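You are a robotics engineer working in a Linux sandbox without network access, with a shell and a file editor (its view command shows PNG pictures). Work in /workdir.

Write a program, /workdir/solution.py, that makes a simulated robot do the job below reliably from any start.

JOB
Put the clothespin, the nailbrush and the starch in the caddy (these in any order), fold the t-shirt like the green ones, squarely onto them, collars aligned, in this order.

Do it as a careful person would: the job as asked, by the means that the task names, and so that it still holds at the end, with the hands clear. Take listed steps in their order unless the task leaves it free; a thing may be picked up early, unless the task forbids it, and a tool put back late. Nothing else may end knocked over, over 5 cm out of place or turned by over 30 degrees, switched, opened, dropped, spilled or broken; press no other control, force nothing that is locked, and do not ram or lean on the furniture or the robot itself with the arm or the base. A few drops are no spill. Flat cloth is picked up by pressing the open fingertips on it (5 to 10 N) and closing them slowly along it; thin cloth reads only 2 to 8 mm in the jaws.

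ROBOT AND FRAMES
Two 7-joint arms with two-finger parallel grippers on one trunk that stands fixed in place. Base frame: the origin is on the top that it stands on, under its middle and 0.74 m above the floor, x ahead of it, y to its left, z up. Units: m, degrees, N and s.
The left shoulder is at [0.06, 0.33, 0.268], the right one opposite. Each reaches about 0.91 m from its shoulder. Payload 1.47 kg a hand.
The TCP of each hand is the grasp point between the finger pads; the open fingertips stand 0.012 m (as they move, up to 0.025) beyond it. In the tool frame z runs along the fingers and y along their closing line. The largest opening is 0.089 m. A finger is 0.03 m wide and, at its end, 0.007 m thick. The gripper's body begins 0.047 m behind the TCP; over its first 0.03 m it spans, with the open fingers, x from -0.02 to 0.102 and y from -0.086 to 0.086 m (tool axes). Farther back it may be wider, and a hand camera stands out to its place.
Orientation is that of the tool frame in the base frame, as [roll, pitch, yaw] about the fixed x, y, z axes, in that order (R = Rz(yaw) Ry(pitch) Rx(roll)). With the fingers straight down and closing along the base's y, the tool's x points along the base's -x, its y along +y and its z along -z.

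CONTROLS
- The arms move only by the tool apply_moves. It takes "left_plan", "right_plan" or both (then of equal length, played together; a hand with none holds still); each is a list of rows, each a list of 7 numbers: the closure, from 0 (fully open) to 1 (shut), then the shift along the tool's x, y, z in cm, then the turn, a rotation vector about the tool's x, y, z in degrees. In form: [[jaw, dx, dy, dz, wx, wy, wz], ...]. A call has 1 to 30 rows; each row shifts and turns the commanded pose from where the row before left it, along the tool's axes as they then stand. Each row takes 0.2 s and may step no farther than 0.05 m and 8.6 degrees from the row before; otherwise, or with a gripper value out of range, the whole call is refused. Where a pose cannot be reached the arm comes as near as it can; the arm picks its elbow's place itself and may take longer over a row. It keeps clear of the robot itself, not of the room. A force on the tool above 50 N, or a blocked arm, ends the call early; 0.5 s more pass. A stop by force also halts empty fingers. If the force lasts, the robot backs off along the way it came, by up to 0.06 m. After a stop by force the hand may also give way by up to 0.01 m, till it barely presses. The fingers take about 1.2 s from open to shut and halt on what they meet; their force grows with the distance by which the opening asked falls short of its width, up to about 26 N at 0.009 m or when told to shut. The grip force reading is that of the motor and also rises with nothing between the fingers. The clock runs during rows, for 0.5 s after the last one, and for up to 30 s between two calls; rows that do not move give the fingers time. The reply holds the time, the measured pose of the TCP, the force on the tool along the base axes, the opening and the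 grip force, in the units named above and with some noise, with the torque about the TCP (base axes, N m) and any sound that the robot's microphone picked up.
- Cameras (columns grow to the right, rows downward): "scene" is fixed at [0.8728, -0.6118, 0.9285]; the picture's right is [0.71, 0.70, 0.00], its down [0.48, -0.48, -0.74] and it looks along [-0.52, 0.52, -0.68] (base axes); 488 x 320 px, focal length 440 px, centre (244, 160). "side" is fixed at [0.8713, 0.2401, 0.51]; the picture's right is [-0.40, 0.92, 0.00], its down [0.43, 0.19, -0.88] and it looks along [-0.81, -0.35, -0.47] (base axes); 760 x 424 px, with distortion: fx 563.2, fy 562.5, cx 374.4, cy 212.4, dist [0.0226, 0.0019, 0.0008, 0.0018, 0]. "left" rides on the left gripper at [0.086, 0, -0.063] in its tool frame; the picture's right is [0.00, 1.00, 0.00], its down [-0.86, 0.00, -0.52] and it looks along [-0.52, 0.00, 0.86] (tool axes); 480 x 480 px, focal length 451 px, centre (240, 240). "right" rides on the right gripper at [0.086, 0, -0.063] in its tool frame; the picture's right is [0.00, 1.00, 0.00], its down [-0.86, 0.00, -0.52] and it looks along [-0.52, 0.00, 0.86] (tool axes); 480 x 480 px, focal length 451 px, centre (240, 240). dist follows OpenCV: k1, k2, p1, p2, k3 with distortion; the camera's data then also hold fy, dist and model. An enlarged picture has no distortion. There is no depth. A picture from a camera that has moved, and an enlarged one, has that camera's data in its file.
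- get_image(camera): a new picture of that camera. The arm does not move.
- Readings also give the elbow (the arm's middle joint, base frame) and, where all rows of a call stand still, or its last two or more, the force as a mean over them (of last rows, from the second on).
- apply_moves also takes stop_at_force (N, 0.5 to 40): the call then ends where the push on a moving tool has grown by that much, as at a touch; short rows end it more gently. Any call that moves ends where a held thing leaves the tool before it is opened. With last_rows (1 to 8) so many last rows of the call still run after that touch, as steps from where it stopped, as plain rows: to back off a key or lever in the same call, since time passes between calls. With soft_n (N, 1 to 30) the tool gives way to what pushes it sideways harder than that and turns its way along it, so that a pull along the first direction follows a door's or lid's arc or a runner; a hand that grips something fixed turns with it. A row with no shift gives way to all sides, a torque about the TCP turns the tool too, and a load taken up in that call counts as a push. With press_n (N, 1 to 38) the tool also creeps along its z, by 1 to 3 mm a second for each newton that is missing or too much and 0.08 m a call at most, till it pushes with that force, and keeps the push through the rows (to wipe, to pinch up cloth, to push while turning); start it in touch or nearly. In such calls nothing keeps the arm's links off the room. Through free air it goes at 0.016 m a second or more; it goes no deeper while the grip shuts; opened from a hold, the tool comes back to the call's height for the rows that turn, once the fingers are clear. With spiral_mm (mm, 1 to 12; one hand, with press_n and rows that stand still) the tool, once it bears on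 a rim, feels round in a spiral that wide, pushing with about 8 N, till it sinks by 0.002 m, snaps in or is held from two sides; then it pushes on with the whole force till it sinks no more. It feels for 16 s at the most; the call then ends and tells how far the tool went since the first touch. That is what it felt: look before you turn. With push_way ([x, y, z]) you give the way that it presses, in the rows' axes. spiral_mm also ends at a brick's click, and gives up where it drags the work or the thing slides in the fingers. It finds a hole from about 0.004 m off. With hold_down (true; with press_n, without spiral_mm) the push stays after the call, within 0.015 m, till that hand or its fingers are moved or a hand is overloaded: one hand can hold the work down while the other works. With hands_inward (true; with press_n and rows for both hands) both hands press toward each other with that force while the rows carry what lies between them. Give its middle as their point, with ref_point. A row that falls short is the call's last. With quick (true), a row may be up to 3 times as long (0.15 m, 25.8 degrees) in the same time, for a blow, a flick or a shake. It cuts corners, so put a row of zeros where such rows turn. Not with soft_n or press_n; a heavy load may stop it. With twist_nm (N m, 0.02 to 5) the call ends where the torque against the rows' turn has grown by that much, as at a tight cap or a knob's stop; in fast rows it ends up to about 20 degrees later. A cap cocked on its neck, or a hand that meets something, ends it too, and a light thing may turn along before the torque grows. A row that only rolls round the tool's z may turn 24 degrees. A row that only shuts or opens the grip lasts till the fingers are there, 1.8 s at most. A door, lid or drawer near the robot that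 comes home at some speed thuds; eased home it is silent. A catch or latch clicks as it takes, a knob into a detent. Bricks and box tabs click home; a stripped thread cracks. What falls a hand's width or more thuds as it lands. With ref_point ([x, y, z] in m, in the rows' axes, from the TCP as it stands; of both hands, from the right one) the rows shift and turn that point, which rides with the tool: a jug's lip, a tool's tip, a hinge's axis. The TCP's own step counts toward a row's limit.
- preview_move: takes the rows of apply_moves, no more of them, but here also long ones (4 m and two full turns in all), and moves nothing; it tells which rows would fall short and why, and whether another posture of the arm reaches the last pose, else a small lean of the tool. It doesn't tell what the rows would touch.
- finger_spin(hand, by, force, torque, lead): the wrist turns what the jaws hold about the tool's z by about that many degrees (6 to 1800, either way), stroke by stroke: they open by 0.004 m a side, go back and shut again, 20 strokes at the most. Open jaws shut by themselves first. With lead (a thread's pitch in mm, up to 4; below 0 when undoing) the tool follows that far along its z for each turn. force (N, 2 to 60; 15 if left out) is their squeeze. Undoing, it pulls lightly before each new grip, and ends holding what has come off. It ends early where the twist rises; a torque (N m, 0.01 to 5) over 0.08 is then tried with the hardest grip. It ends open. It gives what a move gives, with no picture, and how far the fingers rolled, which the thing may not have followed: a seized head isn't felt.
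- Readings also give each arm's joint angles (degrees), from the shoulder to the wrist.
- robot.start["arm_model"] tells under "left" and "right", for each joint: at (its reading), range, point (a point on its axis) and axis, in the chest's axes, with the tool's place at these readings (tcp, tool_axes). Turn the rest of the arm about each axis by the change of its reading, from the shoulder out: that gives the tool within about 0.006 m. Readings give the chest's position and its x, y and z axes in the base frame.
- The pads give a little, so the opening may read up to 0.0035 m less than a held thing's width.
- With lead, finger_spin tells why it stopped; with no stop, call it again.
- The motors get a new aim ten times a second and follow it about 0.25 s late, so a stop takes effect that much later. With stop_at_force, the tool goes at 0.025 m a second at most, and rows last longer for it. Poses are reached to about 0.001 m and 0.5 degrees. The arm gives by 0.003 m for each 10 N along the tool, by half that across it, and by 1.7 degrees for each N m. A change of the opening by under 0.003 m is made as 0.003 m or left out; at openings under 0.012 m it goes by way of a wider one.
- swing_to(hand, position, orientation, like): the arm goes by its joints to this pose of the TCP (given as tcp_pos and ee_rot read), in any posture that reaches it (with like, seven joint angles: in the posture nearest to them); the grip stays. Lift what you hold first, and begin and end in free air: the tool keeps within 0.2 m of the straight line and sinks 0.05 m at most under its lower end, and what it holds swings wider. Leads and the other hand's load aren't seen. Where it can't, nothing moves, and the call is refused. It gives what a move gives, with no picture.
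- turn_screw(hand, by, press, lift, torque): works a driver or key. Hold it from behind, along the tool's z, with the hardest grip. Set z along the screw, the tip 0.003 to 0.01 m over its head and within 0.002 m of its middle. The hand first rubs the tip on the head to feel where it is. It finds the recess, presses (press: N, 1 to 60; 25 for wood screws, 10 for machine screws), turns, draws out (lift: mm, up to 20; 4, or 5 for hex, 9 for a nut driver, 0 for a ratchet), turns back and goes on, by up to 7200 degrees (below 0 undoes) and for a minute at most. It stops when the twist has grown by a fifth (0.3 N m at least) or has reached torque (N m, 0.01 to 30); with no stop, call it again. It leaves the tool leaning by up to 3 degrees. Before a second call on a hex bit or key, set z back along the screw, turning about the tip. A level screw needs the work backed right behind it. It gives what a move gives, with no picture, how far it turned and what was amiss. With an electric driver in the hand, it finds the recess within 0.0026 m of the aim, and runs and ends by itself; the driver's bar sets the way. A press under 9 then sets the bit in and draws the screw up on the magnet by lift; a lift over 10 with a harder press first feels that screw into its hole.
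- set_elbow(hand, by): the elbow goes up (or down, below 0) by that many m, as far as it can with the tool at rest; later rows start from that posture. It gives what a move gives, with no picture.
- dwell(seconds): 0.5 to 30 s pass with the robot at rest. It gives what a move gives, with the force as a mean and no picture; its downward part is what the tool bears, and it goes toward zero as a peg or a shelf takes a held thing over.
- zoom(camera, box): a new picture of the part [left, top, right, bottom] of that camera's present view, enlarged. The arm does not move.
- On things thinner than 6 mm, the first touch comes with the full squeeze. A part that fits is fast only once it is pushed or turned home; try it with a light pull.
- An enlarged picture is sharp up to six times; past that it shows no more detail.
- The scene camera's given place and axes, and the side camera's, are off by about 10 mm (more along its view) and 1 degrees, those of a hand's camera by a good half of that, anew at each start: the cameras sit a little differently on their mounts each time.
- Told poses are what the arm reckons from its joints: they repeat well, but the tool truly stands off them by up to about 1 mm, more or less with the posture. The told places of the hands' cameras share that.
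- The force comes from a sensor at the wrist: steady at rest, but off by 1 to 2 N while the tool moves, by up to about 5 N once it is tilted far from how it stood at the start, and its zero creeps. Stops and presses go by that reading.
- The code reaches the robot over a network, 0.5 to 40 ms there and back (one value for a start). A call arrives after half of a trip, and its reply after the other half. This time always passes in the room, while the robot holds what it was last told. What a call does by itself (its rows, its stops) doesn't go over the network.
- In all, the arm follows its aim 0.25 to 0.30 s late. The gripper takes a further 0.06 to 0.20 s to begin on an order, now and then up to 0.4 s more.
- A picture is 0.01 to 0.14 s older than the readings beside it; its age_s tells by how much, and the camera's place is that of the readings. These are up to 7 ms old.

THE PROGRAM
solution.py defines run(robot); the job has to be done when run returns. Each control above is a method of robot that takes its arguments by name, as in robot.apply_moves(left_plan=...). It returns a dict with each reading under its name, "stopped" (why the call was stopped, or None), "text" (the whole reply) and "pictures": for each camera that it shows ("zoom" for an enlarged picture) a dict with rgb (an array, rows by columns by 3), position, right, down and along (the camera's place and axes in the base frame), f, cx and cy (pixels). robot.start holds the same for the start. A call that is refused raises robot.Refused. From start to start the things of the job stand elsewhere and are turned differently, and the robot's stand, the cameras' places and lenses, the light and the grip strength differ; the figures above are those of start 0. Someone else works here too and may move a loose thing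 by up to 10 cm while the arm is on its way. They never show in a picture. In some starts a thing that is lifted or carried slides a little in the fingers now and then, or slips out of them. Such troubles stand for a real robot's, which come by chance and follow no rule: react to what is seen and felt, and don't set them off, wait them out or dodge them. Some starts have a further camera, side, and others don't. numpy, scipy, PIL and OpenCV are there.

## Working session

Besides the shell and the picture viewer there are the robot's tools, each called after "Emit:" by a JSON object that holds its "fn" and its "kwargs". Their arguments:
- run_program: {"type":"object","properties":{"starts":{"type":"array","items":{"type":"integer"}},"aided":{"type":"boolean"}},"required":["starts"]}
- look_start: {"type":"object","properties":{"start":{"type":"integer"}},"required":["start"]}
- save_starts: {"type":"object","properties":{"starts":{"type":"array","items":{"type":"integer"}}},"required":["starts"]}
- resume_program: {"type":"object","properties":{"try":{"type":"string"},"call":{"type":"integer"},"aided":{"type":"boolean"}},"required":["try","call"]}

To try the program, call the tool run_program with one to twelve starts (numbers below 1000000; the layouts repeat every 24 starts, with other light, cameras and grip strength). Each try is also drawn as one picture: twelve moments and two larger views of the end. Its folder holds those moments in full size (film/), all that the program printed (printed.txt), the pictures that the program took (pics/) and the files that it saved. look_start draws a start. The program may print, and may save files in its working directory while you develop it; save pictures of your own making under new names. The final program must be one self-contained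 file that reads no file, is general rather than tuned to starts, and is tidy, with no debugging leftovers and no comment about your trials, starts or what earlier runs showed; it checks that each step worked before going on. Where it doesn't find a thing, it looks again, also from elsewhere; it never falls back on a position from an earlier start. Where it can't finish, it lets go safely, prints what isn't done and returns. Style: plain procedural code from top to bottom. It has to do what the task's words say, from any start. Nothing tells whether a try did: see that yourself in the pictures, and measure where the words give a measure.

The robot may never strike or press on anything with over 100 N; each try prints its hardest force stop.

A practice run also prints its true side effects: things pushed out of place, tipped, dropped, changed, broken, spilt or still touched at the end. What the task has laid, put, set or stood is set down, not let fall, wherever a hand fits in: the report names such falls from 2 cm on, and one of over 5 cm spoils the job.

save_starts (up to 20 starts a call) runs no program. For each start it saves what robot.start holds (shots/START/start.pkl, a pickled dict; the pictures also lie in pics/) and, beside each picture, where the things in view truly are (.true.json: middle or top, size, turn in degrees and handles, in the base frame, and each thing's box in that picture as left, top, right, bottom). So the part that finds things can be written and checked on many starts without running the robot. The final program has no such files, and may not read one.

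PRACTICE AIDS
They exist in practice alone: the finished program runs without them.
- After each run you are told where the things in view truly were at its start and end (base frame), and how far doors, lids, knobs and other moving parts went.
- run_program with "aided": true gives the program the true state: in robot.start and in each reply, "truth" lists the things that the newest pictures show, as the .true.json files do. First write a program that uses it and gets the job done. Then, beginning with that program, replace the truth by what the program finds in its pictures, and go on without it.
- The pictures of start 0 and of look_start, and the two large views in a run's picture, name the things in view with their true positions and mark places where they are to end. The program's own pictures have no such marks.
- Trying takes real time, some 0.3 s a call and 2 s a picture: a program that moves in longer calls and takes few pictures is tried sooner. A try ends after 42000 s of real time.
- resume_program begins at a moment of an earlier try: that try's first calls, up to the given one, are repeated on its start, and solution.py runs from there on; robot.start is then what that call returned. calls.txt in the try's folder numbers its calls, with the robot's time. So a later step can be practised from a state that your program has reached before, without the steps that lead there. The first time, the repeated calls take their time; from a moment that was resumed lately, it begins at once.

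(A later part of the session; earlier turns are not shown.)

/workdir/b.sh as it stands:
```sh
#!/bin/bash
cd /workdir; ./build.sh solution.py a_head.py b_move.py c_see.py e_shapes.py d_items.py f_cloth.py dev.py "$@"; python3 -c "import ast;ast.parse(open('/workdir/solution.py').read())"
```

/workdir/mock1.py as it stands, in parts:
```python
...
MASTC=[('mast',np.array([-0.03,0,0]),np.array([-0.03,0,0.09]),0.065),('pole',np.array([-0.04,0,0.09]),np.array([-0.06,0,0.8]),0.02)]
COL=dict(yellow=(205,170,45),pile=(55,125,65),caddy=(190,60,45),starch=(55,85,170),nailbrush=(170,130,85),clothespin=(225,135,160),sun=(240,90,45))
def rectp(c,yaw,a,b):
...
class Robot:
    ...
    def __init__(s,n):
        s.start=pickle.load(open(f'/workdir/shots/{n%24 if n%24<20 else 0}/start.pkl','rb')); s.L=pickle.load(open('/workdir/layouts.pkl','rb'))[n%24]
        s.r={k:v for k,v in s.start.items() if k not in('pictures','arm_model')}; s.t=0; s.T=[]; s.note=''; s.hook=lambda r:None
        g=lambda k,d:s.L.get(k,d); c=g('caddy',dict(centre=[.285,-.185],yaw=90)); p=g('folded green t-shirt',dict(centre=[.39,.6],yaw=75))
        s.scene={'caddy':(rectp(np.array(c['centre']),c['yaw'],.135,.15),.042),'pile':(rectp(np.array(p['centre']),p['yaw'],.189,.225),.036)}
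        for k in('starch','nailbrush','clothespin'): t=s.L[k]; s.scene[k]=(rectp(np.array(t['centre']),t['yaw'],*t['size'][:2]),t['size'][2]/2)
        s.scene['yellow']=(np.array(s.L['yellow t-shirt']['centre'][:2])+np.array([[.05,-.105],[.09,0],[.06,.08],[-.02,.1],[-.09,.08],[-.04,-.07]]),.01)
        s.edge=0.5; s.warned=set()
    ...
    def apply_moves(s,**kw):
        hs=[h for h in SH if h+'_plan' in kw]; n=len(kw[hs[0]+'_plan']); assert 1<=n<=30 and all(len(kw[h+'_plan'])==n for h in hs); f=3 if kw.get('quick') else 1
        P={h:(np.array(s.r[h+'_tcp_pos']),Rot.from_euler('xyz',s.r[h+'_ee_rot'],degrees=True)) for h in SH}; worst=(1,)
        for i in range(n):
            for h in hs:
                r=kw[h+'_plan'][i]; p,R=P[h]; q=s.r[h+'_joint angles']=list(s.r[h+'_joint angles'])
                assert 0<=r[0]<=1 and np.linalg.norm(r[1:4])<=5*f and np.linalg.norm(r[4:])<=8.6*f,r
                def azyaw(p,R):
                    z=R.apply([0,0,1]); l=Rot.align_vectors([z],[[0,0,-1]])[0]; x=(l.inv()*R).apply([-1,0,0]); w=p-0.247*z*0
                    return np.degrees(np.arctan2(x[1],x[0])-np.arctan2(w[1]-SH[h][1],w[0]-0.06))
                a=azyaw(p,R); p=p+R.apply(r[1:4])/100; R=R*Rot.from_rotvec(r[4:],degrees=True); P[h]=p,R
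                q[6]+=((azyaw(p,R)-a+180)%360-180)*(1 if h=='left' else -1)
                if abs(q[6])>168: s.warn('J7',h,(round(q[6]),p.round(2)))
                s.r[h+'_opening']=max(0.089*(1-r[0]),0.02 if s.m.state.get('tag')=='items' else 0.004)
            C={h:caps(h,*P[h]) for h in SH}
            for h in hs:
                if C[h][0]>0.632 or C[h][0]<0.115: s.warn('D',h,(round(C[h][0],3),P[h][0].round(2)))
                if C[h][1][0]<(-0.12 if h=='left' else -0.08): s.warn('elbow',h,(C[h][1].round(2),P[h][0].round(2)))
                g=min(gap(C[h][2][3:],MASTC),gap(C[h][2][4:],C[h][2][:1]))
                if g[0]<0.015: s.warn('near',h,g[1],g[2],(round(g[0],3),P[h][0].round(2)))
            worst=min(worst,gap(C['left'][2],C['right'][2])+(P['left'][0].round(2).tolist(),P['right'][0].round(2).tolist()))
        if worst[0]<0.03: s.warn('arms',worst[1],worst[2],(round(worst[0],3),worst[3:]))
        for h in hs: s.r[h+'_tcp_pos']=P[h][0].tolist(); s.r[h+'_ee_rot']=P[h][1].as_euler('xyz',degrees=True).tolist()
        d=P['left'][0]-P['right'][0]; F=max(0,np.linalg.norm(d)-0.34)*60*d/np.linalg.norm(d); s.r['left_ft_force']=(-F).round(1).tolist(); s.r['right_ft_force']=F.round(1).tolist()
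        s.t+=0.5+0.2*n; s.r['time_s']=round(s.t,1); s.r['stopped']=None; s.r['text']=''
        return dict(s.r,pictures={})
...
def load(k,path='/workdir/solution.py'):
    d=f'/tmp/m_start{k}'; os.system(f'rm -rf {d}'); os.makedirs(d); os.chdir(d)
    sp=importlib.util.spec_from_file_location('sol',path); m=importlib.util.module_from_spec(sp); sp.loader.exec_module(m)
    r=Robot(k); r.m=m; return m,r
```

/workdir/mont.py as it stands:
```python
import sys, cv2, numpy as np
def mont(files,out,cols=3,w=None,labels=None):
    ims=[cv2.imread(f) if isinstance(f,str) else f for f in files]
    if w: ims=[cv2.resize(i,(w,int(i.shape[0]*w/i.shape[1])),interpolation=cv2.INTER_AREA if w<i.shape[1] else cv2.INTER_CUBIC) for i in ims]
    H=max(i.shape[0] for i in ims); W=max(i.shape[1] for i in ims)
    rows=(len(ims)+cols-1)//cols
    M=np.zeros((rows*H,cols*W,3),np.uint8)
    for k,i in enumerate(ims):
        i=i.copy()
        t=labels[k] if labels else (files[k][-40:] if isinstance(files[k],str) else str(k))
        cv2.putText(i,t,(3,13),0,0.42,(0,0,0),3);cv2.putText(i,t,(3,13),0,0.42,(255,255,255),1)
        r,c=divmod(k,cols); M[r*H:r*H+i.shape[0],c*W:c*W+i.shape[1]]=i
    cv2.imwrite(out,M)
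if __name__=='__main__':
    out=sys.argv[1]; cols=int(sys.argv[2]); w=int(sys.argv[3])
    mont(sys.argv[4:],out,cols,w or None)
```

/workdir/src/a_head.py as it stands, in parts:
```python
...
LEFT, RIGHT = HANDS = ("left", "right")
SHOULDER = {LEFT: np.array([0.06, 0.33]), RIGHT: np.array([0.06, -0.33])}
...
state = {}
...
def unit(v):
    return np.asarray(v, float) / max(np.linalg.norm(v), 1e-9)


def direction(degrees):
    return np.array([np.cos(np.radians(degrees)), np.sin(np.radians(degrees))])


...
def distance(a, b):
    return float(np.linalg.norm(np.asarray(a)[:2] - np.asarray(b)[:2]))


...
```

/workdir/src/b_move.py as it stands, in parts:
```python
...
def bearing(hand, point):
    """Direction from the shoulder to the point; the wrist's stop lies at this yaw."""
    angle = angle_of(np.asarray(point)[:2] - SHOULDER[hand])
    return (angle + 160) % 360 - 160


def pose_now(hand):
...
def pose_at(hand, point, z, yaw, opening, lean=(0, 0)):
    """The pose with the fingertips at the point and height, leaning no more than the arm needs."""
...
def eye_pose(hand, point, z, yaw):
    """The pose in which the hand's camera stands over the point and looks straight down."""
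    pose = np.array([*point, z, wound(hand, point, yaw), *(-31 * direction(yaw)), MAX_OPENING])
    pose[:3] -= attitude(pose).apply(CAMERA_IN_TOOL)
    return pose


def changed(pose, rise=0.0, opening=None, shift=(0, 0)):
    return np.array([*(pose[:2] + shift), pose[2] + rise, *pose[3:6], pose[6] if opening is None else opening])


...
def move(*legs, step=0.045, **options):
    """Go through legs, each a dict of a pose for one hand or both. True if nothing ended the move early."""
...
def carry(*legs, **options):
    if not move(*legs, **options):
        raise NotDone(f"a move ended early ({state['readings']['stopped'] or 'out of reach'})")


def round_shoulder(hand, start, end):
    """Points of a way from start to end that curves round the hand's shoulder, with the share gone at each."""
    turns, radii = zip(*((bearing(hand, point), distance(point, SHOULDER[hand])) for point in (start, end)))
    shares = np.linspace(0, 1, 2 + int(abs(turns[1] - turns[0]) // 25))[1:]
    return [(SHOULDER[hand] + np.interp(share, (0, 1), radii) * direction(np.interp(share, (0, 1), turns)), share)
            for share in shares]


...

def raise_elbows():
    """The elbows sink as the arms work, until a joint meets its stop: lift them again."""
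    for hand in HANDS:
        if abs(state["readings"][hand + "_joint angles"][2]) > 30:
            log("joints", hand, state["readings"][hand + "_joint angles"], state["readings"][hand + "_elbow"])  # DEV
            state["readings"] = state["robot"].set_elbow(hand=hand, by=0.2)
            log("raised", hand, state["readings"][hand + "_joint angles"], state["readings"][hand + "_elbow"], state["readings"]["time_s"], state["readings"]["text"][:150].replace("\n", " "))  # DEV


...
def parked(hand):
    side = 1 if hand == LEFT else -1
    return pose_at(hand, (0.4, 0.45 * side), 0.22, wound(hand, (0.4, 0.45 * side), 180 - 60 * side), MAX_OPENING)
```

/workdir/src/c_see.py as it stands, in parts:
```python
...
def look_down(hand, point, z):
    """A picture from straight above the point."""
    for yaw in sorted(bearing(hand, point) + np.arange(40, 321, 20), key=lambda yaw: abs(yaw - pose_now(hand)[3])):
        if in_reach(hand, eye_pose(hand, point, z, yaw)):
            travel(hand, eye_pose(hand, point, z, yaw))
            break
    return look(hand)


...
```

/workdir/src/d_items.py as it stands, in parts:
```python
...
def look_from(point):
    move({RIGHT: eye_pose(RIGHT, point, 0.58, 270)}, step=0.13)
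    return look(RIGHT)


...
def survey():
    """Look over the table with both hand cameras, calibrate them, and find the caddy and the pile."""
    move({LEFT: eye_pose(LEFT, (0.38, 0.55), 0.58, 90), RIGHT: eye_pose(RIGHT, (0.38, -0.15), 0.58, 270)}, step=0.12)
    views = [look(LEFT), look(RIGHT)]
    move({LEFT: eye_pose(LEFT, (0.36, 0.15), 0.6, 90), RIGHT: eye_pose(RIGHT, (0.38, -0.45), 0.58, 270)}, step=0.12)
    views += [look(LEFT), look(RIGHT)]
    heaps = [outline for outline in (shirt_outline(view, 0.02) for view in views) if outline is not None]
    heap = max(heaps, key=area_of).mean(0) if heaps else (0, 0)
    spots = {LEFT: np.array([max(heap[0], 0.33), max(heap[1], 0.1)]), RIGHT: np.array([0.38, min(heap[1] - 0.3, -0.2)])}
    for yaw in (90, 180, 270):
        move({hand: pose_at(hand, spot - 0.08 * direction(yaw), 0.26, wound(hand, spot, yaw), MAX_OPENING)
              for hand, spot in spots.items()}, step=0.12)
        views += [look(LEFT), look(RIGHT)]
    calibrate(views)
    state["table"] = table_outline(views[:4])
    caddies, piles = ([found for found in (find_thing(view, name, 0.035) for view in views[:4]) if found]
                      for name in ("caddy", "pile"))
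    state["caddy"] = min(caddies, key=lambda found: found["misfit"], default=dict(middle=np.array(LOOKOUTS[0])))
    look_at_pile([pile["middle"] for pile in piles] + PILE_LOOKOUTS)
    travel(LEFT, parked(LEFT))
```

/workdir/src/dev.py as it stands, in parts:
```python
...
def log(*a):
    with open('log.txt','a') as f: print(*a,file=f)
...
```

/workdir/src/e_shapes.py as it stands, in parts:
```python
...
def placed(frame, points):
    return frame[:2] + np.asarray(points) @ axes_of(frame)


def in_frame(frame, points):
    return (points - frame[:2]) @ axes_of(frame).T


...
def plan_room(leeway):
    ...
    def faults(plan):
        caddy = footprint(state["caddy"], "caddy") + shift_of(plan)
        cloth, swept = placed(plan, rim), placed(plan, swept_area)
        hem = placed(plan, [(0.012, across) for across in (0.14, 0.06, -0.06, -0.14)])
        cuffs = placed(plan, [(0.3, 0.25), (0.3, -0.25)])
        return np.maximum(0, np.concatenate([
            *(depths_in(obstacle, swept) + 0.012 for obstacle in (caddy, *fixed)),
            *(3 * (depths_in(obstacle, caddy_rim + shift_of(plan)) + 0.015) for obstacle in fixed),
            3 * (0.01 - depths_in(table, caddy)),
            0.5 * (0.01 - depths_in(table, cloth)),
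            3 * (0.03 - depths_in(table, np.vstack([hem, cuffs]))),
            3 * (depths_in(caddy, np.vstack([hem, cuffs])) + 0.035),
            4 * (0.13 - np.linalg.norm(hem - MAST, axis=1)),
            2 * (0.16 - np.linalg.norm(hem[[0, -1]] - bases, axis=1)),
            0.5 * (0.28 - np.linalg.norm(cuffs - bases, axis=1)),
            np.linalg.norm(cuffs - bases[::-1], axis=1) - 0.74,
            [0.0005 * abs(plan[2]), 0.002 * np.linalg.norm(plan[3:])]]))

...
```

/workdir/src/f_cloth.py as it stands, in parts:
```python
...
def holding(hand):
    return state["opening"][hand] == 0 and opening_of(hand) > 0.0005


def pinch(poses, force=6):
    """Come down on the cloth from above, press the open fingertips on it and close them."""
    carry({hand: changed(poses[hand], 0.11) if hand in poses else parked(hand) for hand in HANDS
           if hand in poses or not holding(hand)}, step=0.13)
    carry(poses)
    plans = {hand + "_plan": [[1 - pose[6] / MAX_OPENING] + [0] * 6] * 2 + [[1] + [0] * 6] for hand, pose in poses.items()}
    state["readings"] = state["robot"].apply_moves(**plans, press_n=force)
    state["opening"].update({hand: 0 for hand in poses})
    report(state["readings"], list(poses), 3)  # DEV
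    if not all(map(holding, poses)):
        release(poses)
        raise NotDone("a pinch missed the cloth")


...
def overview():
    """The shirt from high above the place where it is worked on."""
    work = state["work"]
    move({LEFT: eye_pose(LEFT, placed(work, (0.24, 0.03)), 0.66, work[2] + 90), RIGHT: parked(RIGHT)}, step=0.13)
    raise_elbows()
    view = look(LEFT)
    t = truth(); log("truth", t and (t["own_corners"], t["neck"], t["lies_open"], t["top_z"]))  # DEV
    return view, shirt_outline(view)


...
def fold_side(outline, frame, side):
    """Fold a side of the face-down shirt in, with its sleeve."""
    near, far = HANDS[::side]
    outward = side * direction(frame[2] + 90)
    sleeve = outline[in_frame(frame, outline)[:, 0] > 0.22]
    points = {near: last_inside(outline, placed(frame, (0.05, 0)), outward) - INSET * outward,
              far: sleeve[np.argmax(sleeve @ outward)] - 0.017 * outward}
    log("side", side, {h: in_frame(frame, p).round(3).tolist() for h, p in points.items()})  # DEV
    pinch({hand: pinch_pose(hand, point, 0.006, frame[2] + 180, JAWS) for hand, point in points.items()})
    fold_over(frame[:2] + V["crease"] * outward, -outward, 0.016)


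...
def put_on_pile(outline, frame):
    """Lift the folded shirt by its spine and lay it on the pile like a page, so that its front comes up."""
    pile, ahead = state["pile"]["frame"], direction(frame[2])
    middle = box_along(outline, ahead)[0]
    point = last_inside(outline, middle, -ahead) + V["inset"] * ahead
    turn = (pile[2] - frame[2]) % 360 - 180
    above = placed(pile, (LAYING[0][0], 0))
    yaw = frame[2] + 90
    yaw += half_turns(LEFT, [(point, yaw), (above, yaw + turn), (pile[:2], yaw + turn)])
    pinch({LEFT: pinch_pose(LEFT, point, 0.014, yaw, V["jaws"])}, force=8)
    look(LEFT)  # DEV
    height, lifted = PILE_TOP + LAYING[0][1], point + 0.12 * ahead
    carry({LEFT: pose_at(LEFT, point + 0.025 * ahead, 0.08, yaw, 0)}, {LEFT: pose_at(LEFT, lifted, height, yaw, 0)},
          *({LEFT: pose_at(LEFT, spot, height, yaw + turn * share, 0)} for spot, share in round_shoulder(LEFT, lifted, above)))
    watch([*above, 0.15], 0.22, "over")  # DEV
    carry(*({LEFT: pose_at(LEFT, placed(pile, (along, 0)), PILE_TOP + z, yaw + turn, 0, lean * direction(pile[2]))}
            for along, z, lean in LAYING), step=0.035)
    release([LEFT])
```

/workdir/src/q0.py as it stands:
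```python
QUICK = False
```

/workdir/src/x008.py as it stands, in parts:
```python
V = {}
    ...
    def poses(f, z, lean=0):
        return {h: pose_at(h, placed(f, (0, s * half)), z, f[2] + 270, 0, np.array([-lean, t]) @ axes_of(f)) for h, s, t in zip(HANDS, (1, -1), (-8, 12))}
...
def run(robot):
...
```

```bash
cd /workdir && cat > m8.py <<'EOF'
import sys; sys.path.insert(0,'/workdir')
from mock1 import *
PL=pickle.load(open('/workdir/places.pkl','rb'))
def hook(s):
    m=s.m; tag=m.state['tag']; W=m.state.get('work')
    def put(P): s.scene['yellow']=(np.array(P),0.005)
    s.T=[dict(name='yellow t-shirt',centre=[0,0,0],own_corners=[],neck=[0,0,0],lies_open=0,top_z=0)]
    if tag=='items':
        c=s.scene['caddy'][0].mean(0)
        if s.r['right_opening']<0.021: pass
    if tag=='room' and 'work' in m.state and not s.__dict__.get('slid'):
        s.slid=1; s.scene['caddy']=(s.scene['caddy'][0]+PL[s.n%24]['shift'],.042)
        for k in('starch','nailbrush','clothespin'): s.scene.pop(k,None)
    if tag=='ends0': put(m.placed(W,[(0.2,-0.1),(0.29,-0.1),(0.3,0.0),(0.26,0.07),(0.22,0.02)]))
    if tag=='o1': put(m.placed(W,[(0.03,-0.14),(0.03,0.14),(0.2,0.17),(0.335,0.155),(0.325,-0.155),(0.2,-0.17)]))
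    if tag in('o2',): put(m.placed(W+[0.005,0,2],m.FLAT))
    if tag=='side1': put(m.placed(W+[0.005,0,2],np.minimum(m.FLAT,(1,.094))))
    if tag=='side2': put(m.placed(W+[0.005,0,2],np.clip(m.FLAT,(-1,-.094),(1,.094))))
    if tag=='cross': put(m.placed(W+[0.005,0,2],np.clip(m.FLAT,(0.2,-.094),(1,.094))))
    if tag in('end','drag'): put(m.placed(m.state['pile']['frame'],m.FOLDED+(0,m.V.get('off',0)))); s.scene['yellow']=(s.scene['yellow'][0],0.05)
def set_elbow(s,hand,by): return dict(s.r,pictures={})
Robot.set_elbow=set_elbow
for k in map(int,sys.argv[1:]):
    m,r=load(k); r.n=k; r.hook=hook; m.calibrate=lambda v:0; P=PL[k%24]
    m.table_outline=lambda v:np.array(P['table'],float); r.edge=P['table'][:,0].max()
    r.scene['pile']=(m.placed(P['pf'],m.FOLDED),.036)
    m.find_hem=lambda v,o:tuple(m.placed(m.state['work'],[(0.325,-0.155),(0.335,0.155)]))
    th=m.two_hand
    def two(o,f):
        off=th(o,f); m.V['off']=off or 0; return off
    m.two_hand=two
    print(k); m.run(r); print('  t',round(r.t)); os.system("grep -A22 Traceback log.txt | tail -8; grep -E 'NOTDONE|failed|offset' log.txt")
EOF
time python3 m8.py 0 1 2 3 2>&1 | cut -c1-220
```

```text
failed [] ['nailbrush', 'clothespin', 'starch']
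failed [] ['nailbrush', 'clothespin', 'starch']
failed [] ['nailbrush', 'clothespin', 'starch']
failed [] ['nailbrush', 'clothespin', 'starch']
0
  WARN items elbow right (array([-0.09, -0.42,  0.51]), array([ 0.19, -0.21,  0.13]))
  WARN room elbow right (array([-0.12, -0.32,  0.51]), array([ 0.29, -0.21,  0.37]))
  WARN ends0 elbow left (array([-0.14,  0.33,  0.49]), array([0.3 , 0.22, 0.32]))
  WARN o1 elbow right (array([-0.1 , -0.48,  0.47]), array([ 0.21, -0.19,  0.17]))
  WARN o1 elbow left (array([-0.12,  0.39,  0.5 ]), array([0.24, 0.15, 0.46]))
  WARN o2 elbow right (array([-0.08, -0.56,  0.4 ]), array([ 0.18, -0.19,  0.17]))
  WARN o2 elbow left (array([-0.13,  0.41,  0.49]), array([0.23, 0.15, 0.46]))
  WARN side1 elbow left (array([-0.13,  0.41,  0.48]), array([0.24, 0.16, 0.46]))
  WARN side2 elbow right (array([-0.09, -0.32,  0.53]), array([ 0.33, -0.35,  0.22]))
  WARN cross elbow right (array([-0.08, -0.31,  0.53]), array([ 0.34, -0.36,  0.22]))
  WARN cross elbow left (array([-0.12,  0.43,  0.48]), array([0.22, 0.14, 0.42]))
  WARN cross arms hand hand (np.float64(0.027), ([0.14, 0.12, 0.15], [0.19, -0.03, 0.15]))
  t 150
1
  WARN items elbow right (array([-0.08, -0.42,  0.52]), array([ 0.2 , -0.2 ,  0.13]))
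  WARN room elbow right (array([-0.12, -0.32,  0.51]), array([ 0.29, -0.21,  0.37]))
  WARN o1 elbow right (array([-0.11, -0.48,  0.46]), array([ 0.2 , -0.2 ,  0.17]))
  WARN o2 elbow right (array([-0.18, -0.39,  0.43]), array([ 0.25, -0.28,  0.2 ]))
  WARN side1 elbow left (array([-0.12,  0.38,  0.5 ]), array([0.22, 0.15, 0.38]))
  WARN side1 arms hand fore (np.float64(-0.038), ([0.11, 0.17, 0.14], [0.34, 0.31, 0.14]))
  WARN side2 elbow right (array([-0.09, -0.32,  0.53]), array([ 0.33, -0.35,  0.22]))
  WARN cross elbow right (array([-0.08, -0.31,  0.53]), array([ 0.34, -0.36,  0.22]))
  WARN end elbow left (array([-0.15,  0.22,  0.45]), array([0.27, 0.46, 0.3 ]))
  t 146
2
  WARN items elbow right (array([-0.09, -0.45,  0.5 ]), array([ 0.23, -0.16,  0.18]))
  WARN room elbow right (array([-0.09, -0.36,  0.52]), array([ 0.3 , -0.16,  0.37]))
  WARN ends0 elbow left (array([-0.13,  0.32,  0.49]), array([0.31, 0.23, 0.32]))
  WARN o1 elbow right (array([-0.09, -0.47,  0.49]), array([ 0.22, -0.18,  0.17]))
  WARN o1 elbow left (array([-0.12,  0.38,  0.5 ]), array([0.25, 0.17, 0.46]))
  WARN o2 elbow right (array([-0.17, -0.4 ,  0.44]), array([ 0.26, -0.27,  0.2 ]))
  WARN o2 elbow left (array([-0.13,  0.39,  0.49]), array([0.24, 0.16, 0.46]))
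  WARN side1 elbow left (array([-0.14,  0.39,  0.48]), array([0.25, 0.17, 0.46]))
  WARN side2 elbow right (array([-0.08, -0.32,  0.53]), array([ 0.34, -0.35,  0.22]))
  WARN cross elbow left (array([-0.12,  0.37,  0.5 ]), array([0.25, 0.16, 0.47]))
  WARN cross elbow right (array([-0.11, -0.34,  0.51]), array([ 0.31, -0.31,  0.21]))
  WARN cross arms hand hand (np.float64(0.027), ([0.15, 0.13, 0.15], [0.2, -0.02, 0.15]))
  t 146
3
  WARN items elbow right (array([-0.09, -0.24,  0.51]), array([ 0.18, -0.46,  0.13]))
  WARN ends0 elbow right (array([-0.09, -0.33,  0.53]), array([ 0.33, -0.34,  0.19]))
  WARN o1 elbow right (array([-0.08, -0.54,  0.43]), array([ 0.16, -0.23,  0.17]))
  WARN o2 elbow right (array([-0.19, -0.44,  0.39]), array([ 0.22, -0.3 ,  0.2 ]))
  WARN side2 elbow right (array([-0.1 , -0.32,  0.52]), array([ 0.28, -0.33,  0.2 ]))
  WARN side2 arms fore hand (np.float64(-0.035), ([0.35, -0.31, 0.14], [0.12, -0.17, 0.14]))
  WARN cross elbow right (array([-0.09, -0.31,  0.53]), array([ 0.33, -0.37,  0.22]))
  WARN cross arms hand hand (np.float64(0.012), ([0.18, 0.04, 0.15], [0.15, -0.11, 0.15]))
  t 140
real	0m16.721s
user	0m16.140s
sys	0m0.749s
```

```bash
cd /workdir && python3 - <<'EOF'
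import re
def sub(f,a,b,n=1):
    s=open(f).read(); assert a in s,(f,a); open(f,'w').write(s.replace(a,b) if n==0 else s.replace(a,b,n))
f='src/b_move.py'
s=open(f).read()
i=s.index('def round_shoulder'); j=s.index('def raise_elbows')
s=s[:i]+'''def round_shoulder(hand, start, end, share):
    """A point on the way from start to end that curves round the hand's shoulder."""
    turns, radii = zip(*((bearing(hand, point), distance(point, SHOULDER[hand])) for point in (start, end)))
    return SHOULDER[hand] + np.interp(share, (0, 1), radii) * direction(np.interp(share, (0, 1), turns))


def travel(poses):
    """Take the hands to their poses through free air. True if they got there."""
    starts = {hand: pose_now(hand) for hand in poses}
    swing = max(abs(bearing(hand, poses[hand]) - bearing(hand, starts[hand])) for hand in poses)
    return move(*({hand: np.append(round_shoulder(hand, start, poses[hand], share), (start + (poses[hand] - start) * share)[2:])
                   for hand, start in starts.items()} for share in np.linspace(0, 1, 2 + int(swing // 25))[1:]), step=0.13)


'''+s[j:]
open(f,'w').write(s)
sub('src/c_see.py','travel(hand, eye_pose(hand, point, z, yaw))','travel({hand: eye_pose(hand, point, z, yaw)})')
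sub('src/d_items.py','travel(LEFT, parked(LEFT))','travel({LEFT: parked(LEFT)})')
sub('src/d_items.py','move({RIGHT: eye_pose(RIGHT, point, 0.58, 270)}, step=0.13)','travel({RIGHT: eye_pose(RIGHT, point, 0.58, 270)})')
sub('src/x008.py','travel(LEFT, parked(LEFT))','travel({LEFT: parked(LEFT)})')
f='src/f_cloth.py'
sub(f,'''    carry({hand: changed(poses[hand], 0.11) if hand in poses else parked(hand) for hand in HANDS
           if hand in poses or not holding(hand)}, step=0.13)
''','''    travel({hand: changed(poses[hand], 0.11) if hand in poses else parked(hand) for hand in HANDS
            if hand in poses or not holding(hand)})
''')
sub(f,'move({LEFT: eye_pose(LEFT, placed(work, (0.24, 0.03)), 0.66, work[2] + 90), RIGHT: parked(RIGHT)}, step=0.13)','travel({LEFT: eye_pose(LEFT, placed(work, (0.24, 0.03)), 0.66, work[2] + 90), RIGHT: parked(RIGHT)})')
sub(f,'''*({LEFT: pose_at(LEFT, spot, height, yaw + turn * share, 0)} for spot, share in round_shoulder(LEFT, lifted, above)))''','''*({LEFT: pose_at(LEFT, round_shoulder(LEFT, lifted, above, share), height, yaw + turn * share, 0)}
            for share in (0.25, 0.5, 0.75, 1)))''')
sub(f,'near, far = HANDS[::side]','far, near = HANDS[::side]')
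EOF
./b.sh q0.py x008.py; sed -i "s/if C\[h\]\[1\]\[0\]<(-0.12 if h=='left' else -0.08)/if C[h][1][0]<(-0.15 if h=='left' else -0.125)/" mock1.py; sed -i 's/print(k); m.run(r)/print(k,flush=True); m.run(r)/; s/grep -E .NOTDONE|failed|offset./grep -E \x27NOTDONE|offset\x27/; s/print(.  t.,round(r.t));/sys.stdout.flush();/' m8.py; time python3 m8.py $(seq 0 23) 2>&1 | cut -c1-220
```

```text
0
  WARN items elbow right (array([-0.13, -0.41,  0.48]), array([ 0.2 , -0.21,  0.18]))
  WARN room elbow right (array([-0.13, -0.39,  0.49]), array([ 0.27, -0.2 ,  0.26]))
  WARN side1 arms grip cam (np.float64(0.002), ([0.38, 0.08, 0.23], [0.25, 0.02, 0.17]))
  WARN cross arms hand hand (np.float64(0.027), ([0.14, 0.12, 0.15], [0.19, -0.03, 0.15]))
1
  WARN items elbow right (array([-0.13, -0.41,  0.48]), array([ 0.2 , -0.21,  0.18]))
  WARN room elbow right (array([-0.13, -0.39,  0.49]), array([ 0.27, -0.2 ,  0.26]))
  WARN side1 arms grip cam (np.float64(0.001), ([0.38, 0.06, 0.25], [0.28, -0.01, 0.17]))
2
  WARN items elbow right (array([-0.13, -0.38,  0.5 ]), array([ 0.27, -0.17,  0.33]))
  WARN side1 arms base grip (np.float64(0.022), ([0.32, 0.35, 0.14], [0.1, 0.19, 0.14]))
  WARN side1 arms grip cam (np.float64(0.002), ([0.38, 0.09, 0.23], [0.26, 0.03, 0.17]))
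  WARN cross arms hand hand (np.float64(0.027), ([0.15, 0.13, 0.15], [0.2, -0.02, 0.15]))
3
  WARN side1 arms grip hand (np.float64(-0.023), ([0.36, -0.08, 0.3], [0.32, -0.11, 0.18]))
  WARN cross arms hand hand (np.float64(0.012), ([0.18, 0.04, 0.15], [0.15, -0.11, 0.15]))
4
  WARN items elbow right (array([-0.13, -0.38,  0.5 ]), array([ 0.27, -0.17,  0.33]))
  WARN side1 arms base grip (np.float64(0.022), ([0.32, 0.35, 0.14], [0.1, 0.19, 0.14]))
  WARN side1 arms grip cam (np.float64(0.002), ([0.38, 0.09, 0.23], [0.26, 0.03, 0.17]))
  WARN cross arms hand hand (np.float64(0.027), ([0.15, 0.13, 0.15], [0.19, -0.02, 0.15]))
5
  WARN items elbow right (array([-0.13, -0.38,  0.5 ]), array([ 0.27, -0.17,  0.33]))
  WARN side1 arms base grip (np.float64(0.022), ([0.32, 0.35, 0.14], [0.1, 0.19, 0.14]))
  WARN side1 arms grip cam (np.float64(0.002), ([0.38, 0.09, 0.23], [0.26, 0.03, 0.17]))
  WARN cross arms hand hand (np.float64(0.027), ([0.15, 0.13, 0.15], [0.19, -0.02, 0.15]))
6
  WARN items elbow right (array([-0.13, -0.38,  0.5 ]), array([ 0.27, -0.17,  0.33]))
  WARN hem1 near right grip mast (np.float64(0.004), array([ 0.11, -0.02,  0.04]))
  WARN side1 arms fore hand (np.float64(-0.001), ([0.5, 0.26, 0.14], [0.23, 0.24, 0.14]))
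  WARN side1 arms grip hand (np.float64(-0.022), ([0.42, 0.02, 0.25], [0.36, 0.02, 0.17]))
7
  WARN items elbow right (array([-0.13, -0.38,  0.5 ]), array([ 0.27, -0.17,  0.33]))
  WARN side1 arms base grip (np.float64(0.022), ([0.32, 0.35, 0.14], [0.1, 0.19, 0.14]))
  WARN side1 arms grip cam (np.float64(0.003), ([0.39, 0.1, 0.23], [0.26, 0.03, 0.17]))
  WARN cross arms hand hand (np.float64(0.027), ([0.15, 0.13, 0.15], [0.2, -0.02, 0.15]))
Traceback (most recent call last):
  File "/workdir/m8.py", line 24, in <module>
    m,r=load(k); r.n=k; r.hook=hook; m.calibrate=lambda v:0; P=PL[k%24]
                                                               ~~^^^^^^
KeyError: 8
real	0m31.361s
user	0m30.628s
sys	0m0.977s
```

```bash
cd /workdir && cat > sub.py <<'EOF'
def sub(f,a,b,n=1):
    f='/workdir/'+f; s=open(f).read(); assert a in s,(f,a); open(f,'w').write(s.replace(a,b) if n==0 else s.replace(a,b,n))
def between(f,a,b,new):
    f='/workdir/'+f; s=open(f).read(); i=s.index(a); j=s.index(b,i+1) if b else len(s); open(f,'w').write(s[:i]+new+s[j:])
EOF
python3 - <<'EOF'
from sub import *
f='src/f_cloth.py'
sub(f,'''    travel({hand: changed(poses[hand], 0.11) if hand in poses else parked(hand) for hand in HANDS
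            if hand in poses or not holding(hand)})
''','''    for hand in HANDS:
        if not holding(hand):
            travel({hand: changed(poses[hand], 0.11) if hand in poses else parked(hand)})
''')
import pickle
P=pickle.load(open('places.pkl','rb'))
for k,p in P.items(): print(k,p['frame'].round(2),p['shift'].round(3),p['pf'].round(2),p['caddy']['middle'].round(2),round(float(p['table'][:,0].max()),2))
EOF
./b.sh q0.py x008.py; sed -i "s/else -0.125)/else -0.135)/" mock1.py;  time python3 m8.py $(python3 -c "import pickle;print(*pickle.load(open('places.pkl','rb')))") 2>&1 | cut -c1-220
```

```text
0 [ 0.08  0.03 13.8 ] [ 0.007 -0.026] [  0.29   0.51 179.79] [ 0.19 -0.18] 0.49
1 [ 0.08  0.02 10.4 ] [ 0.002 -0.036] [2.2000e-01 4.7000e-01 3.5494e+02] [ 0.2  -0.18] 0.5
2 [ 0.09  0.04 14.77] [ 0.011 -0.037] [  0.32   0.57 159.73] [ 0.24 -0.13] 0.54
3 [  0.08  -0.02 -12.57] [ 0. -0.] [  0.4    0.31 201.45] [ 0.19 -0.48] 0.49
4 [ 0.09  0.04 13.71] [ 0.01  -0.037] [  0.31   0.49 167.48] [ 0.24 -0.14] 0.54
5 [ 0.08  0.04 12.69] [ 0.01  -0.037] [  0.31   0.58 197.35] [ 0.23 -0.14] 0.54
6 [  0.14   0.12 -17.06] [-0.019 -0.033] [  0.36   0.63 177.88] [ 0.23 -0.14] 0.55
7 [ 0.08  0.04 16.79] [ 0.012 -0.037] [  0.46   0.49 177.92] [ 0.23 -0.13] 0.54
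9 [ 0.1  -0.03  0.  ] [ 0. -0.] [  0.39   0.28 148.63] [ 0.24 -0.33] 0.54
10 [ 0.08  0.04 12.68] [ 0.01  -0.037] [  0.44   0.59 199.51] [ 0.23 -0.14] 0.53
11 [0.1  0.04 4.7 ] [-0.016 -0.022] [  0.42   0.57 151.33] [ 0.34 -0.23] 0.54
12 [0.11 0.04 0.  ] [ 0. -0.] [  0.35   0.53 177.9 ] [ 0.24 -0.23] 0.55
14 [ 0.09  0.03 12.3 ] [ 0.009 -0.037] [  0.31   0.55 165.74] [ 0.24 -0.14] 0.54
15 [ 0.12  0.04 19.6 ] [ 0.002 -0.038] [  0.53   0.53 183.34] [ 0.35 -0.12] 0.59
16 [ 0.08  0.02 11.9 ] [ 0.003 -0.025] [  0.4    0.66 210.95] [ 0.2  -0.19] 0.49
17 [ 0.1   0.04 19.62] [ 0.017 -0.035] [  0.33   0.48 153.19] [ 0.3  -0.12] 0.54
19 [  0.14  -0.04 -27.77] [-0.024  0.03 ] [-2.00e-02  5.50e-01  2.25e+02] [ 0.33 -0.14] 0.64
20 [0.14 0.05 0.04] [-0.001 -0.001] [  0.49   0.55 154.21] [ 0.28 -0.18] 0.6
21 [ 0.14  0.04 12.9 ] [-0.    -0.039] [  0.45   0.46 191.78] [ 0.35 -0.13] 0.59
22 [0.1  0.04 0.59] [ 0.    -0.015] [  0.36   0.56 202.2 ] [ 0.24 -0.18] 0.54
23 [0.1  0.03 0.  ] [ 0. -0.] [  0.39   0.51 180.91] [ 0.23 -0.24] 0.54
0
  WARN items elbow right (array([-0.14, -0.38,  0.48]), array([ 0.21, -0.21,  0.23]))
  WARN side1 arms grip cam (np.float64(0.002), ([0.38, 0.08, 0.23], [0.25, 0.02, 0.17]))
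  WARN cross arms hand hand (np.float64(0.027), ([0.14, 0.12, 0.15], [0.19, -0.03, 0.15]))
1
  WARN items elbow right (array([-0.14, -0.38,  0.48]), array([ 0.21, -0.21,  0.23]))
  WARN side1 arms grip cam (np.float64(0.001), ([0.38, 0.06, 0.25], [0.28, -0.01, 0.17]))
2
  WARN side1 arms base grip (np.float64(0.022), ([0.32, 0.35, 0.14], [0.1, 0.19, 0.14]))
  WARN side1 arms grip cam (np.float64(0.002), ([0.38, 0.09, 0.23], [0.26, 0.03, 0.17]))
  WARN cross arms hand hand (np.float64(0.027), ([0.15, 0.13, 0.15], [0.2, -0.02, 0.15]))
3
  WARN side1 arms grip hand (np.float64(-0.023), ([0.36, -0.08, 0.3], [0.32, -0.11, 0.18]))
  WARN cross arms hand hand (np.float64(0.012), ([0.18, 0.04, 0.15], [0.15, -0.11, 0.15]))
4
  WARN side1 arms base grip (np.float64(0.022), ([0.32, 0.35, 0.14], [0.1, 0.19, 0.14]))
  WARN side1 arms grip cam (np.float64(0.002), ([0.38, 0.09, 0.23], [0.26, 0.03, 0.17]))
  WARN cross arms hand hand (np.float64(0.027), ([0.15, 0.13, 0.15], [0.19, -0.02, 0.15]))
5
  WARN side1 arms base grip (np.float64(0.022), ([0.32, 0.35, 0.14], [0.1, 0.19, 0.14]))
  WARN side1 arms grip cam (np.float64(0.002), ([0.38, 0.09, 0.23], [0.26, 0.03, 0.17]))
  WARN cross arms hand hand (np.float64(0.027), ([0.15, 0.13, 0.15], [0.19, -0.02, 0.15]))
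6
  WARN hem1 near right grip mast (np.float64(0.004), array([ 0.11, -0.02,  0.04]))
  WARN side1 arms fore hand (np.float64(-0.001), ([0.5, 0.26, 0.14], [0.23, 0.24, 0.14]))
  WARN side1 arms grip hand (np.float64(-0.022), ([0.42, 0.02, 0.25], [0.36, 0.02, 0.17]))
7
  WARN side1 arms base grip (np.float64(0.022), ([0.32, 0.35, 0.14], [0.1, 0.19, 0.14]))
  WARN side1 arms grip cam (np.float64(0.003), ([0.39, 0.1, 0.23], [0.26, 0.03, 0.17]))
  WARN cross arms hand hand (np.float64(0.027), ([0.15, 0.13, 0.15], [0.2, -0.02, 0.15]))
9
  WARN side1 arms finger cam (np.float64(0.0), ([0.4, -0.05, 0.25], [0.28, -0.06, 0.17]))
10
  WARN side1 arms base grip (np.float64(0.022), ([0.32, 0.35, 0.14], [0.1, 0.19, 0.14]))
  WARN side1 arms grip cam (np.float64(0.002), ([0.38, 0.09, 0.23], [0.26, 0.03, 0.17]))
  WARN cross arms hand hand (np.float64(0.027), ([0.15, 0.13, 0.15], [0.2, -0.02, 0.15]))
11
  WARN side1 arms grip cam (np.float64(-0.0), ([0.4, 0.05, 0.25], [0.3, -0.0, 0.17]))
12
  WARN side1 arms grip cam (np.float64(-0.003), ([0.41, 0.03, 0.25], [0.31, -0.01, 0.17]))
14
  WARN side1 arms base grip (np.float64(0.022), ([0.32, 0.35, 0.14], [0.1, 0.19, 0.14]))
  WARN side1 arms grip cam (np.float64(0.002), ([0.38, 0.09, 0.23], [0.26, 0.03, 0.17]))
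  WARN cross arms hand hand (np.float64(0.027), ([0.15, 0.13, 0.15], [0.19, -0.02, 0.15]))
15
  WARN side1 arms grip cam (np.float64(0.029), ([0.41, 0.11, 0.25], [0.31, -0.0, 0.17]))
  WARN side2 arms hand fore (np.float64(0.029), ([0.2, -0.0, 0.04], [0.41, 0.18, 0.04]))
  WARN side2 arms wrist fore (np.float64(0.013), ([0.19, 0.01, 0.15], [0.4, 0.19, 0.15]))
  WARN cross D right (np.float64(0.638), array([0.52, 0.09, 0.16]))
16
  WARN items elbow right (array([-0.14, -0.38,  0.48]), array([ 0.21, -0.21,  0.23]))
  WARN side1 arms grip cam (np.float64(0.001), ([0.38, 0.08, 0.23], [0.25, 0.02, 0.17]))
17
  WARN side1 arms base grip (np.float64(0.023), ([0.31, 0.38, 0.14], [0.11, 0.19, 0.14]))
  WARN side2 arms hand fore (np.float64(0.027), ([0.19, 0.01, 0.04], [0.39, 0.2, 0.04]))
  WARN side2 D right (np.float64(0.634), array([0.39, 0.21, 0.15]))
  WARN side2 arms wrist fore (np.float64(0.01), ([0.18, 0.02, 0.15], [0.39, 0.21, 0.15]))
  WARN cross arms hand hand (np.float64(0.025), ([0.16, 0.14, 0.15], [0.23, -0.0, 0.15]))
19
  WARN hem1 elbow right (array([-0.16, -0.31,  0.47]), array([ 0.29, -0.31,  0.15]))
  WARN side2 arms hand fore (np.float64(-0.04), ([0.34, -0.28, 0.14], [0.56, -0.25, 0.17]))
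  WARN side2 arms fore fore (np.float64(-0.004), ([0.28, -0.21, 0.04], [0.41, 0.03, 0.04]))
  WARN side2 arms wrist fore (np.float64(-0.05), ([0.29, -0.17, 0.22], [0.44, -0.05, 0.16]))
  WARN cross J7 left (170, array([ 0.18, -0.13,  0.1 ]))
  WARN cross D right (np.float64(0.637), array([ 0.55, -0.  ,  0.15]))
  WARN move J7 left (172, array([ 0.37, -0.06,  0.06]))
20
  WARN side1 arms grip cam (np.float64(0.001), ([0.44, 0.04, 0.25], [0.34, -0.01, 0.17]))
21
  WARN side1 arms grip cam (np.float64(0.001), ([0.44, 0.04, 0.25], [0.34, -0.01, 0.17]))
22
  WARN side1 arms grip cam (np.float64(0.008), ([0.4, 0.08, 0.25], [0.3, -0.0, 0.17]))
23
  WARN side1 arms grip cam (np.float64(0.01), ([0.4, 0.08, 0.25], [0.31, -0.0, 0.17]))
real	1m25.852s
user	1m22.741s
sys	0m3.548s
```

```bash
cd /workdir && python3 - <<'EOF'
from sub import *
between('src/b_move.py','def round_shoulder','def travel','''def round_shoulder(hand, start, end, share):
    """A point on the way from start to end, which bends so as to keep off the hand's shoulder."""
    spoke = start[:2] + (end[:2] - start[:2]) * share - SHOULDER[hand]
    least = np.interp(share, (0, 1), [min(0.33, distance(point, SHOULDER[hand])) for point in (start, end)])
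    return SHOULDER[hand] + unit(spoke) * max(least, np.linalg.norm(spoke))


''')
sub('src/e_shapes.py','''            0.5 * (0.28 - np.linalg.norm(cuffs - bases, axis=1)),
            np.linalg.norm(cuffs - bases[::-1], axis=1) - 0.74,
''','''            0.26 - np.abs(in_frame(plan, bases)[:, 1]),
''')
EOF
cat tplace.py | head -40
```

```text
import sys,time
from off import *
from mont import mont
ns=prog('a_head.py','b_move.py','c_see.py','e_shapes.py'); globals().update(ns)
ims=[];names=[];out={}
for d in sorted(glob.glob('runs/004*')+glob.glob('runs/005*'),key=lambda d:int(d.split('start')[1])):
    n=int(d.split('start')[1])
    if n in out: continue
    vs=[]
    for f in sorted(glob.glob(d+'/[LR][01].pkl'))+sorted(glob.glob(d+'/[LR][23].pkl')): vs.append(viewof(ns,f))
    state['table']=table_outline(vs[:4])
    for name in('caddy','pile'):
        F=[f for f in (find_thing(v,name) for v in vs) if f]
        state[name]=min(F,key=lambda f:f['misfit']) if F else dict(middle=np.array([-0.1,0.47]),axis=direction(45),outline=None)
        if not F: print(n,'no',name)
    pf=folded_frame(state['pile']['outline']) if state['pile']['outline'] is not None else np.array([-0.02,0.55,225])
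    t=time.time(); fr,sh=plan_room(0.04); t=time.time()-t; c0=dict(state['caddy']); state['caddy']=dict(c0,middle=c0['middle']+sh)
    out[n]=dict(table=state['table'],caddy=c0,shift=sh,pile=state['pile'],pf=pf,frame=fr)
    h=placed(fr,[(0.012,0.14),(0.012,-0.14)])
    print(n,fr.round(3).tolist(),sh.round(3),'over',round(-depths_in(state['table'],placed(fr,FLAT)).min(),3),'base',round(distance(h[0],SHOULDER[LEFT]),3),round(distance(h[1],SHOULDER[RIGHT]),3),'caddy',depths_in(footprint(state['caddy'],'caddy'),placed(fr,evenly(FLAT,.01))).max().round(3),'pile',depths_in(footprint(state['pile'],'pile'),placed(fr,evenly(FLAT,.01))).max().round(3),round(t,1))
    im=np.full((300,420,3),255,'u1'); P=lambda p:np.int32((np.asarray(p)[...,::-1]+(0.62,0.28))*300)
    for poly,c in((state['table'],(200,100,0)),(footprint(state['caddy'],'caddy'),(0,0,255)),(placed(pf,FOLDED),(0,150,0)),(placed(fr,FLAT),(0,180,220))): cv2.polylines(im,[P(poly)],True,c,2)
    for c,r in((SHOULDER[LEFT],.065),(SHOULDER[RIGHT],.065),(MAST,.05)): cv2.circle(im,P(c),int(r*300),(0,0,0),1)
    ims.append(im); names.append(str(n))
pickle.dump(out,open('places.pkl','wb')); mont([cv2.resize(i,None,fx=.7,fy=.7,interpolation=cv2.INTER_AREA) for i in ims],'view/a.png',5,None,names)
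for f in sorted(glob.glob('runs/007*/*_heap_left.pkl')):
    v=viewof(ns,f); o=shirt_outline(v,0.008); c=free_corners(v,o); print(f[5:],[np.round(x-o.mean(0),2).tolist() for x in c[:2]],[round(inward_at(o,x)[1],2) for x in c[:3]])
```

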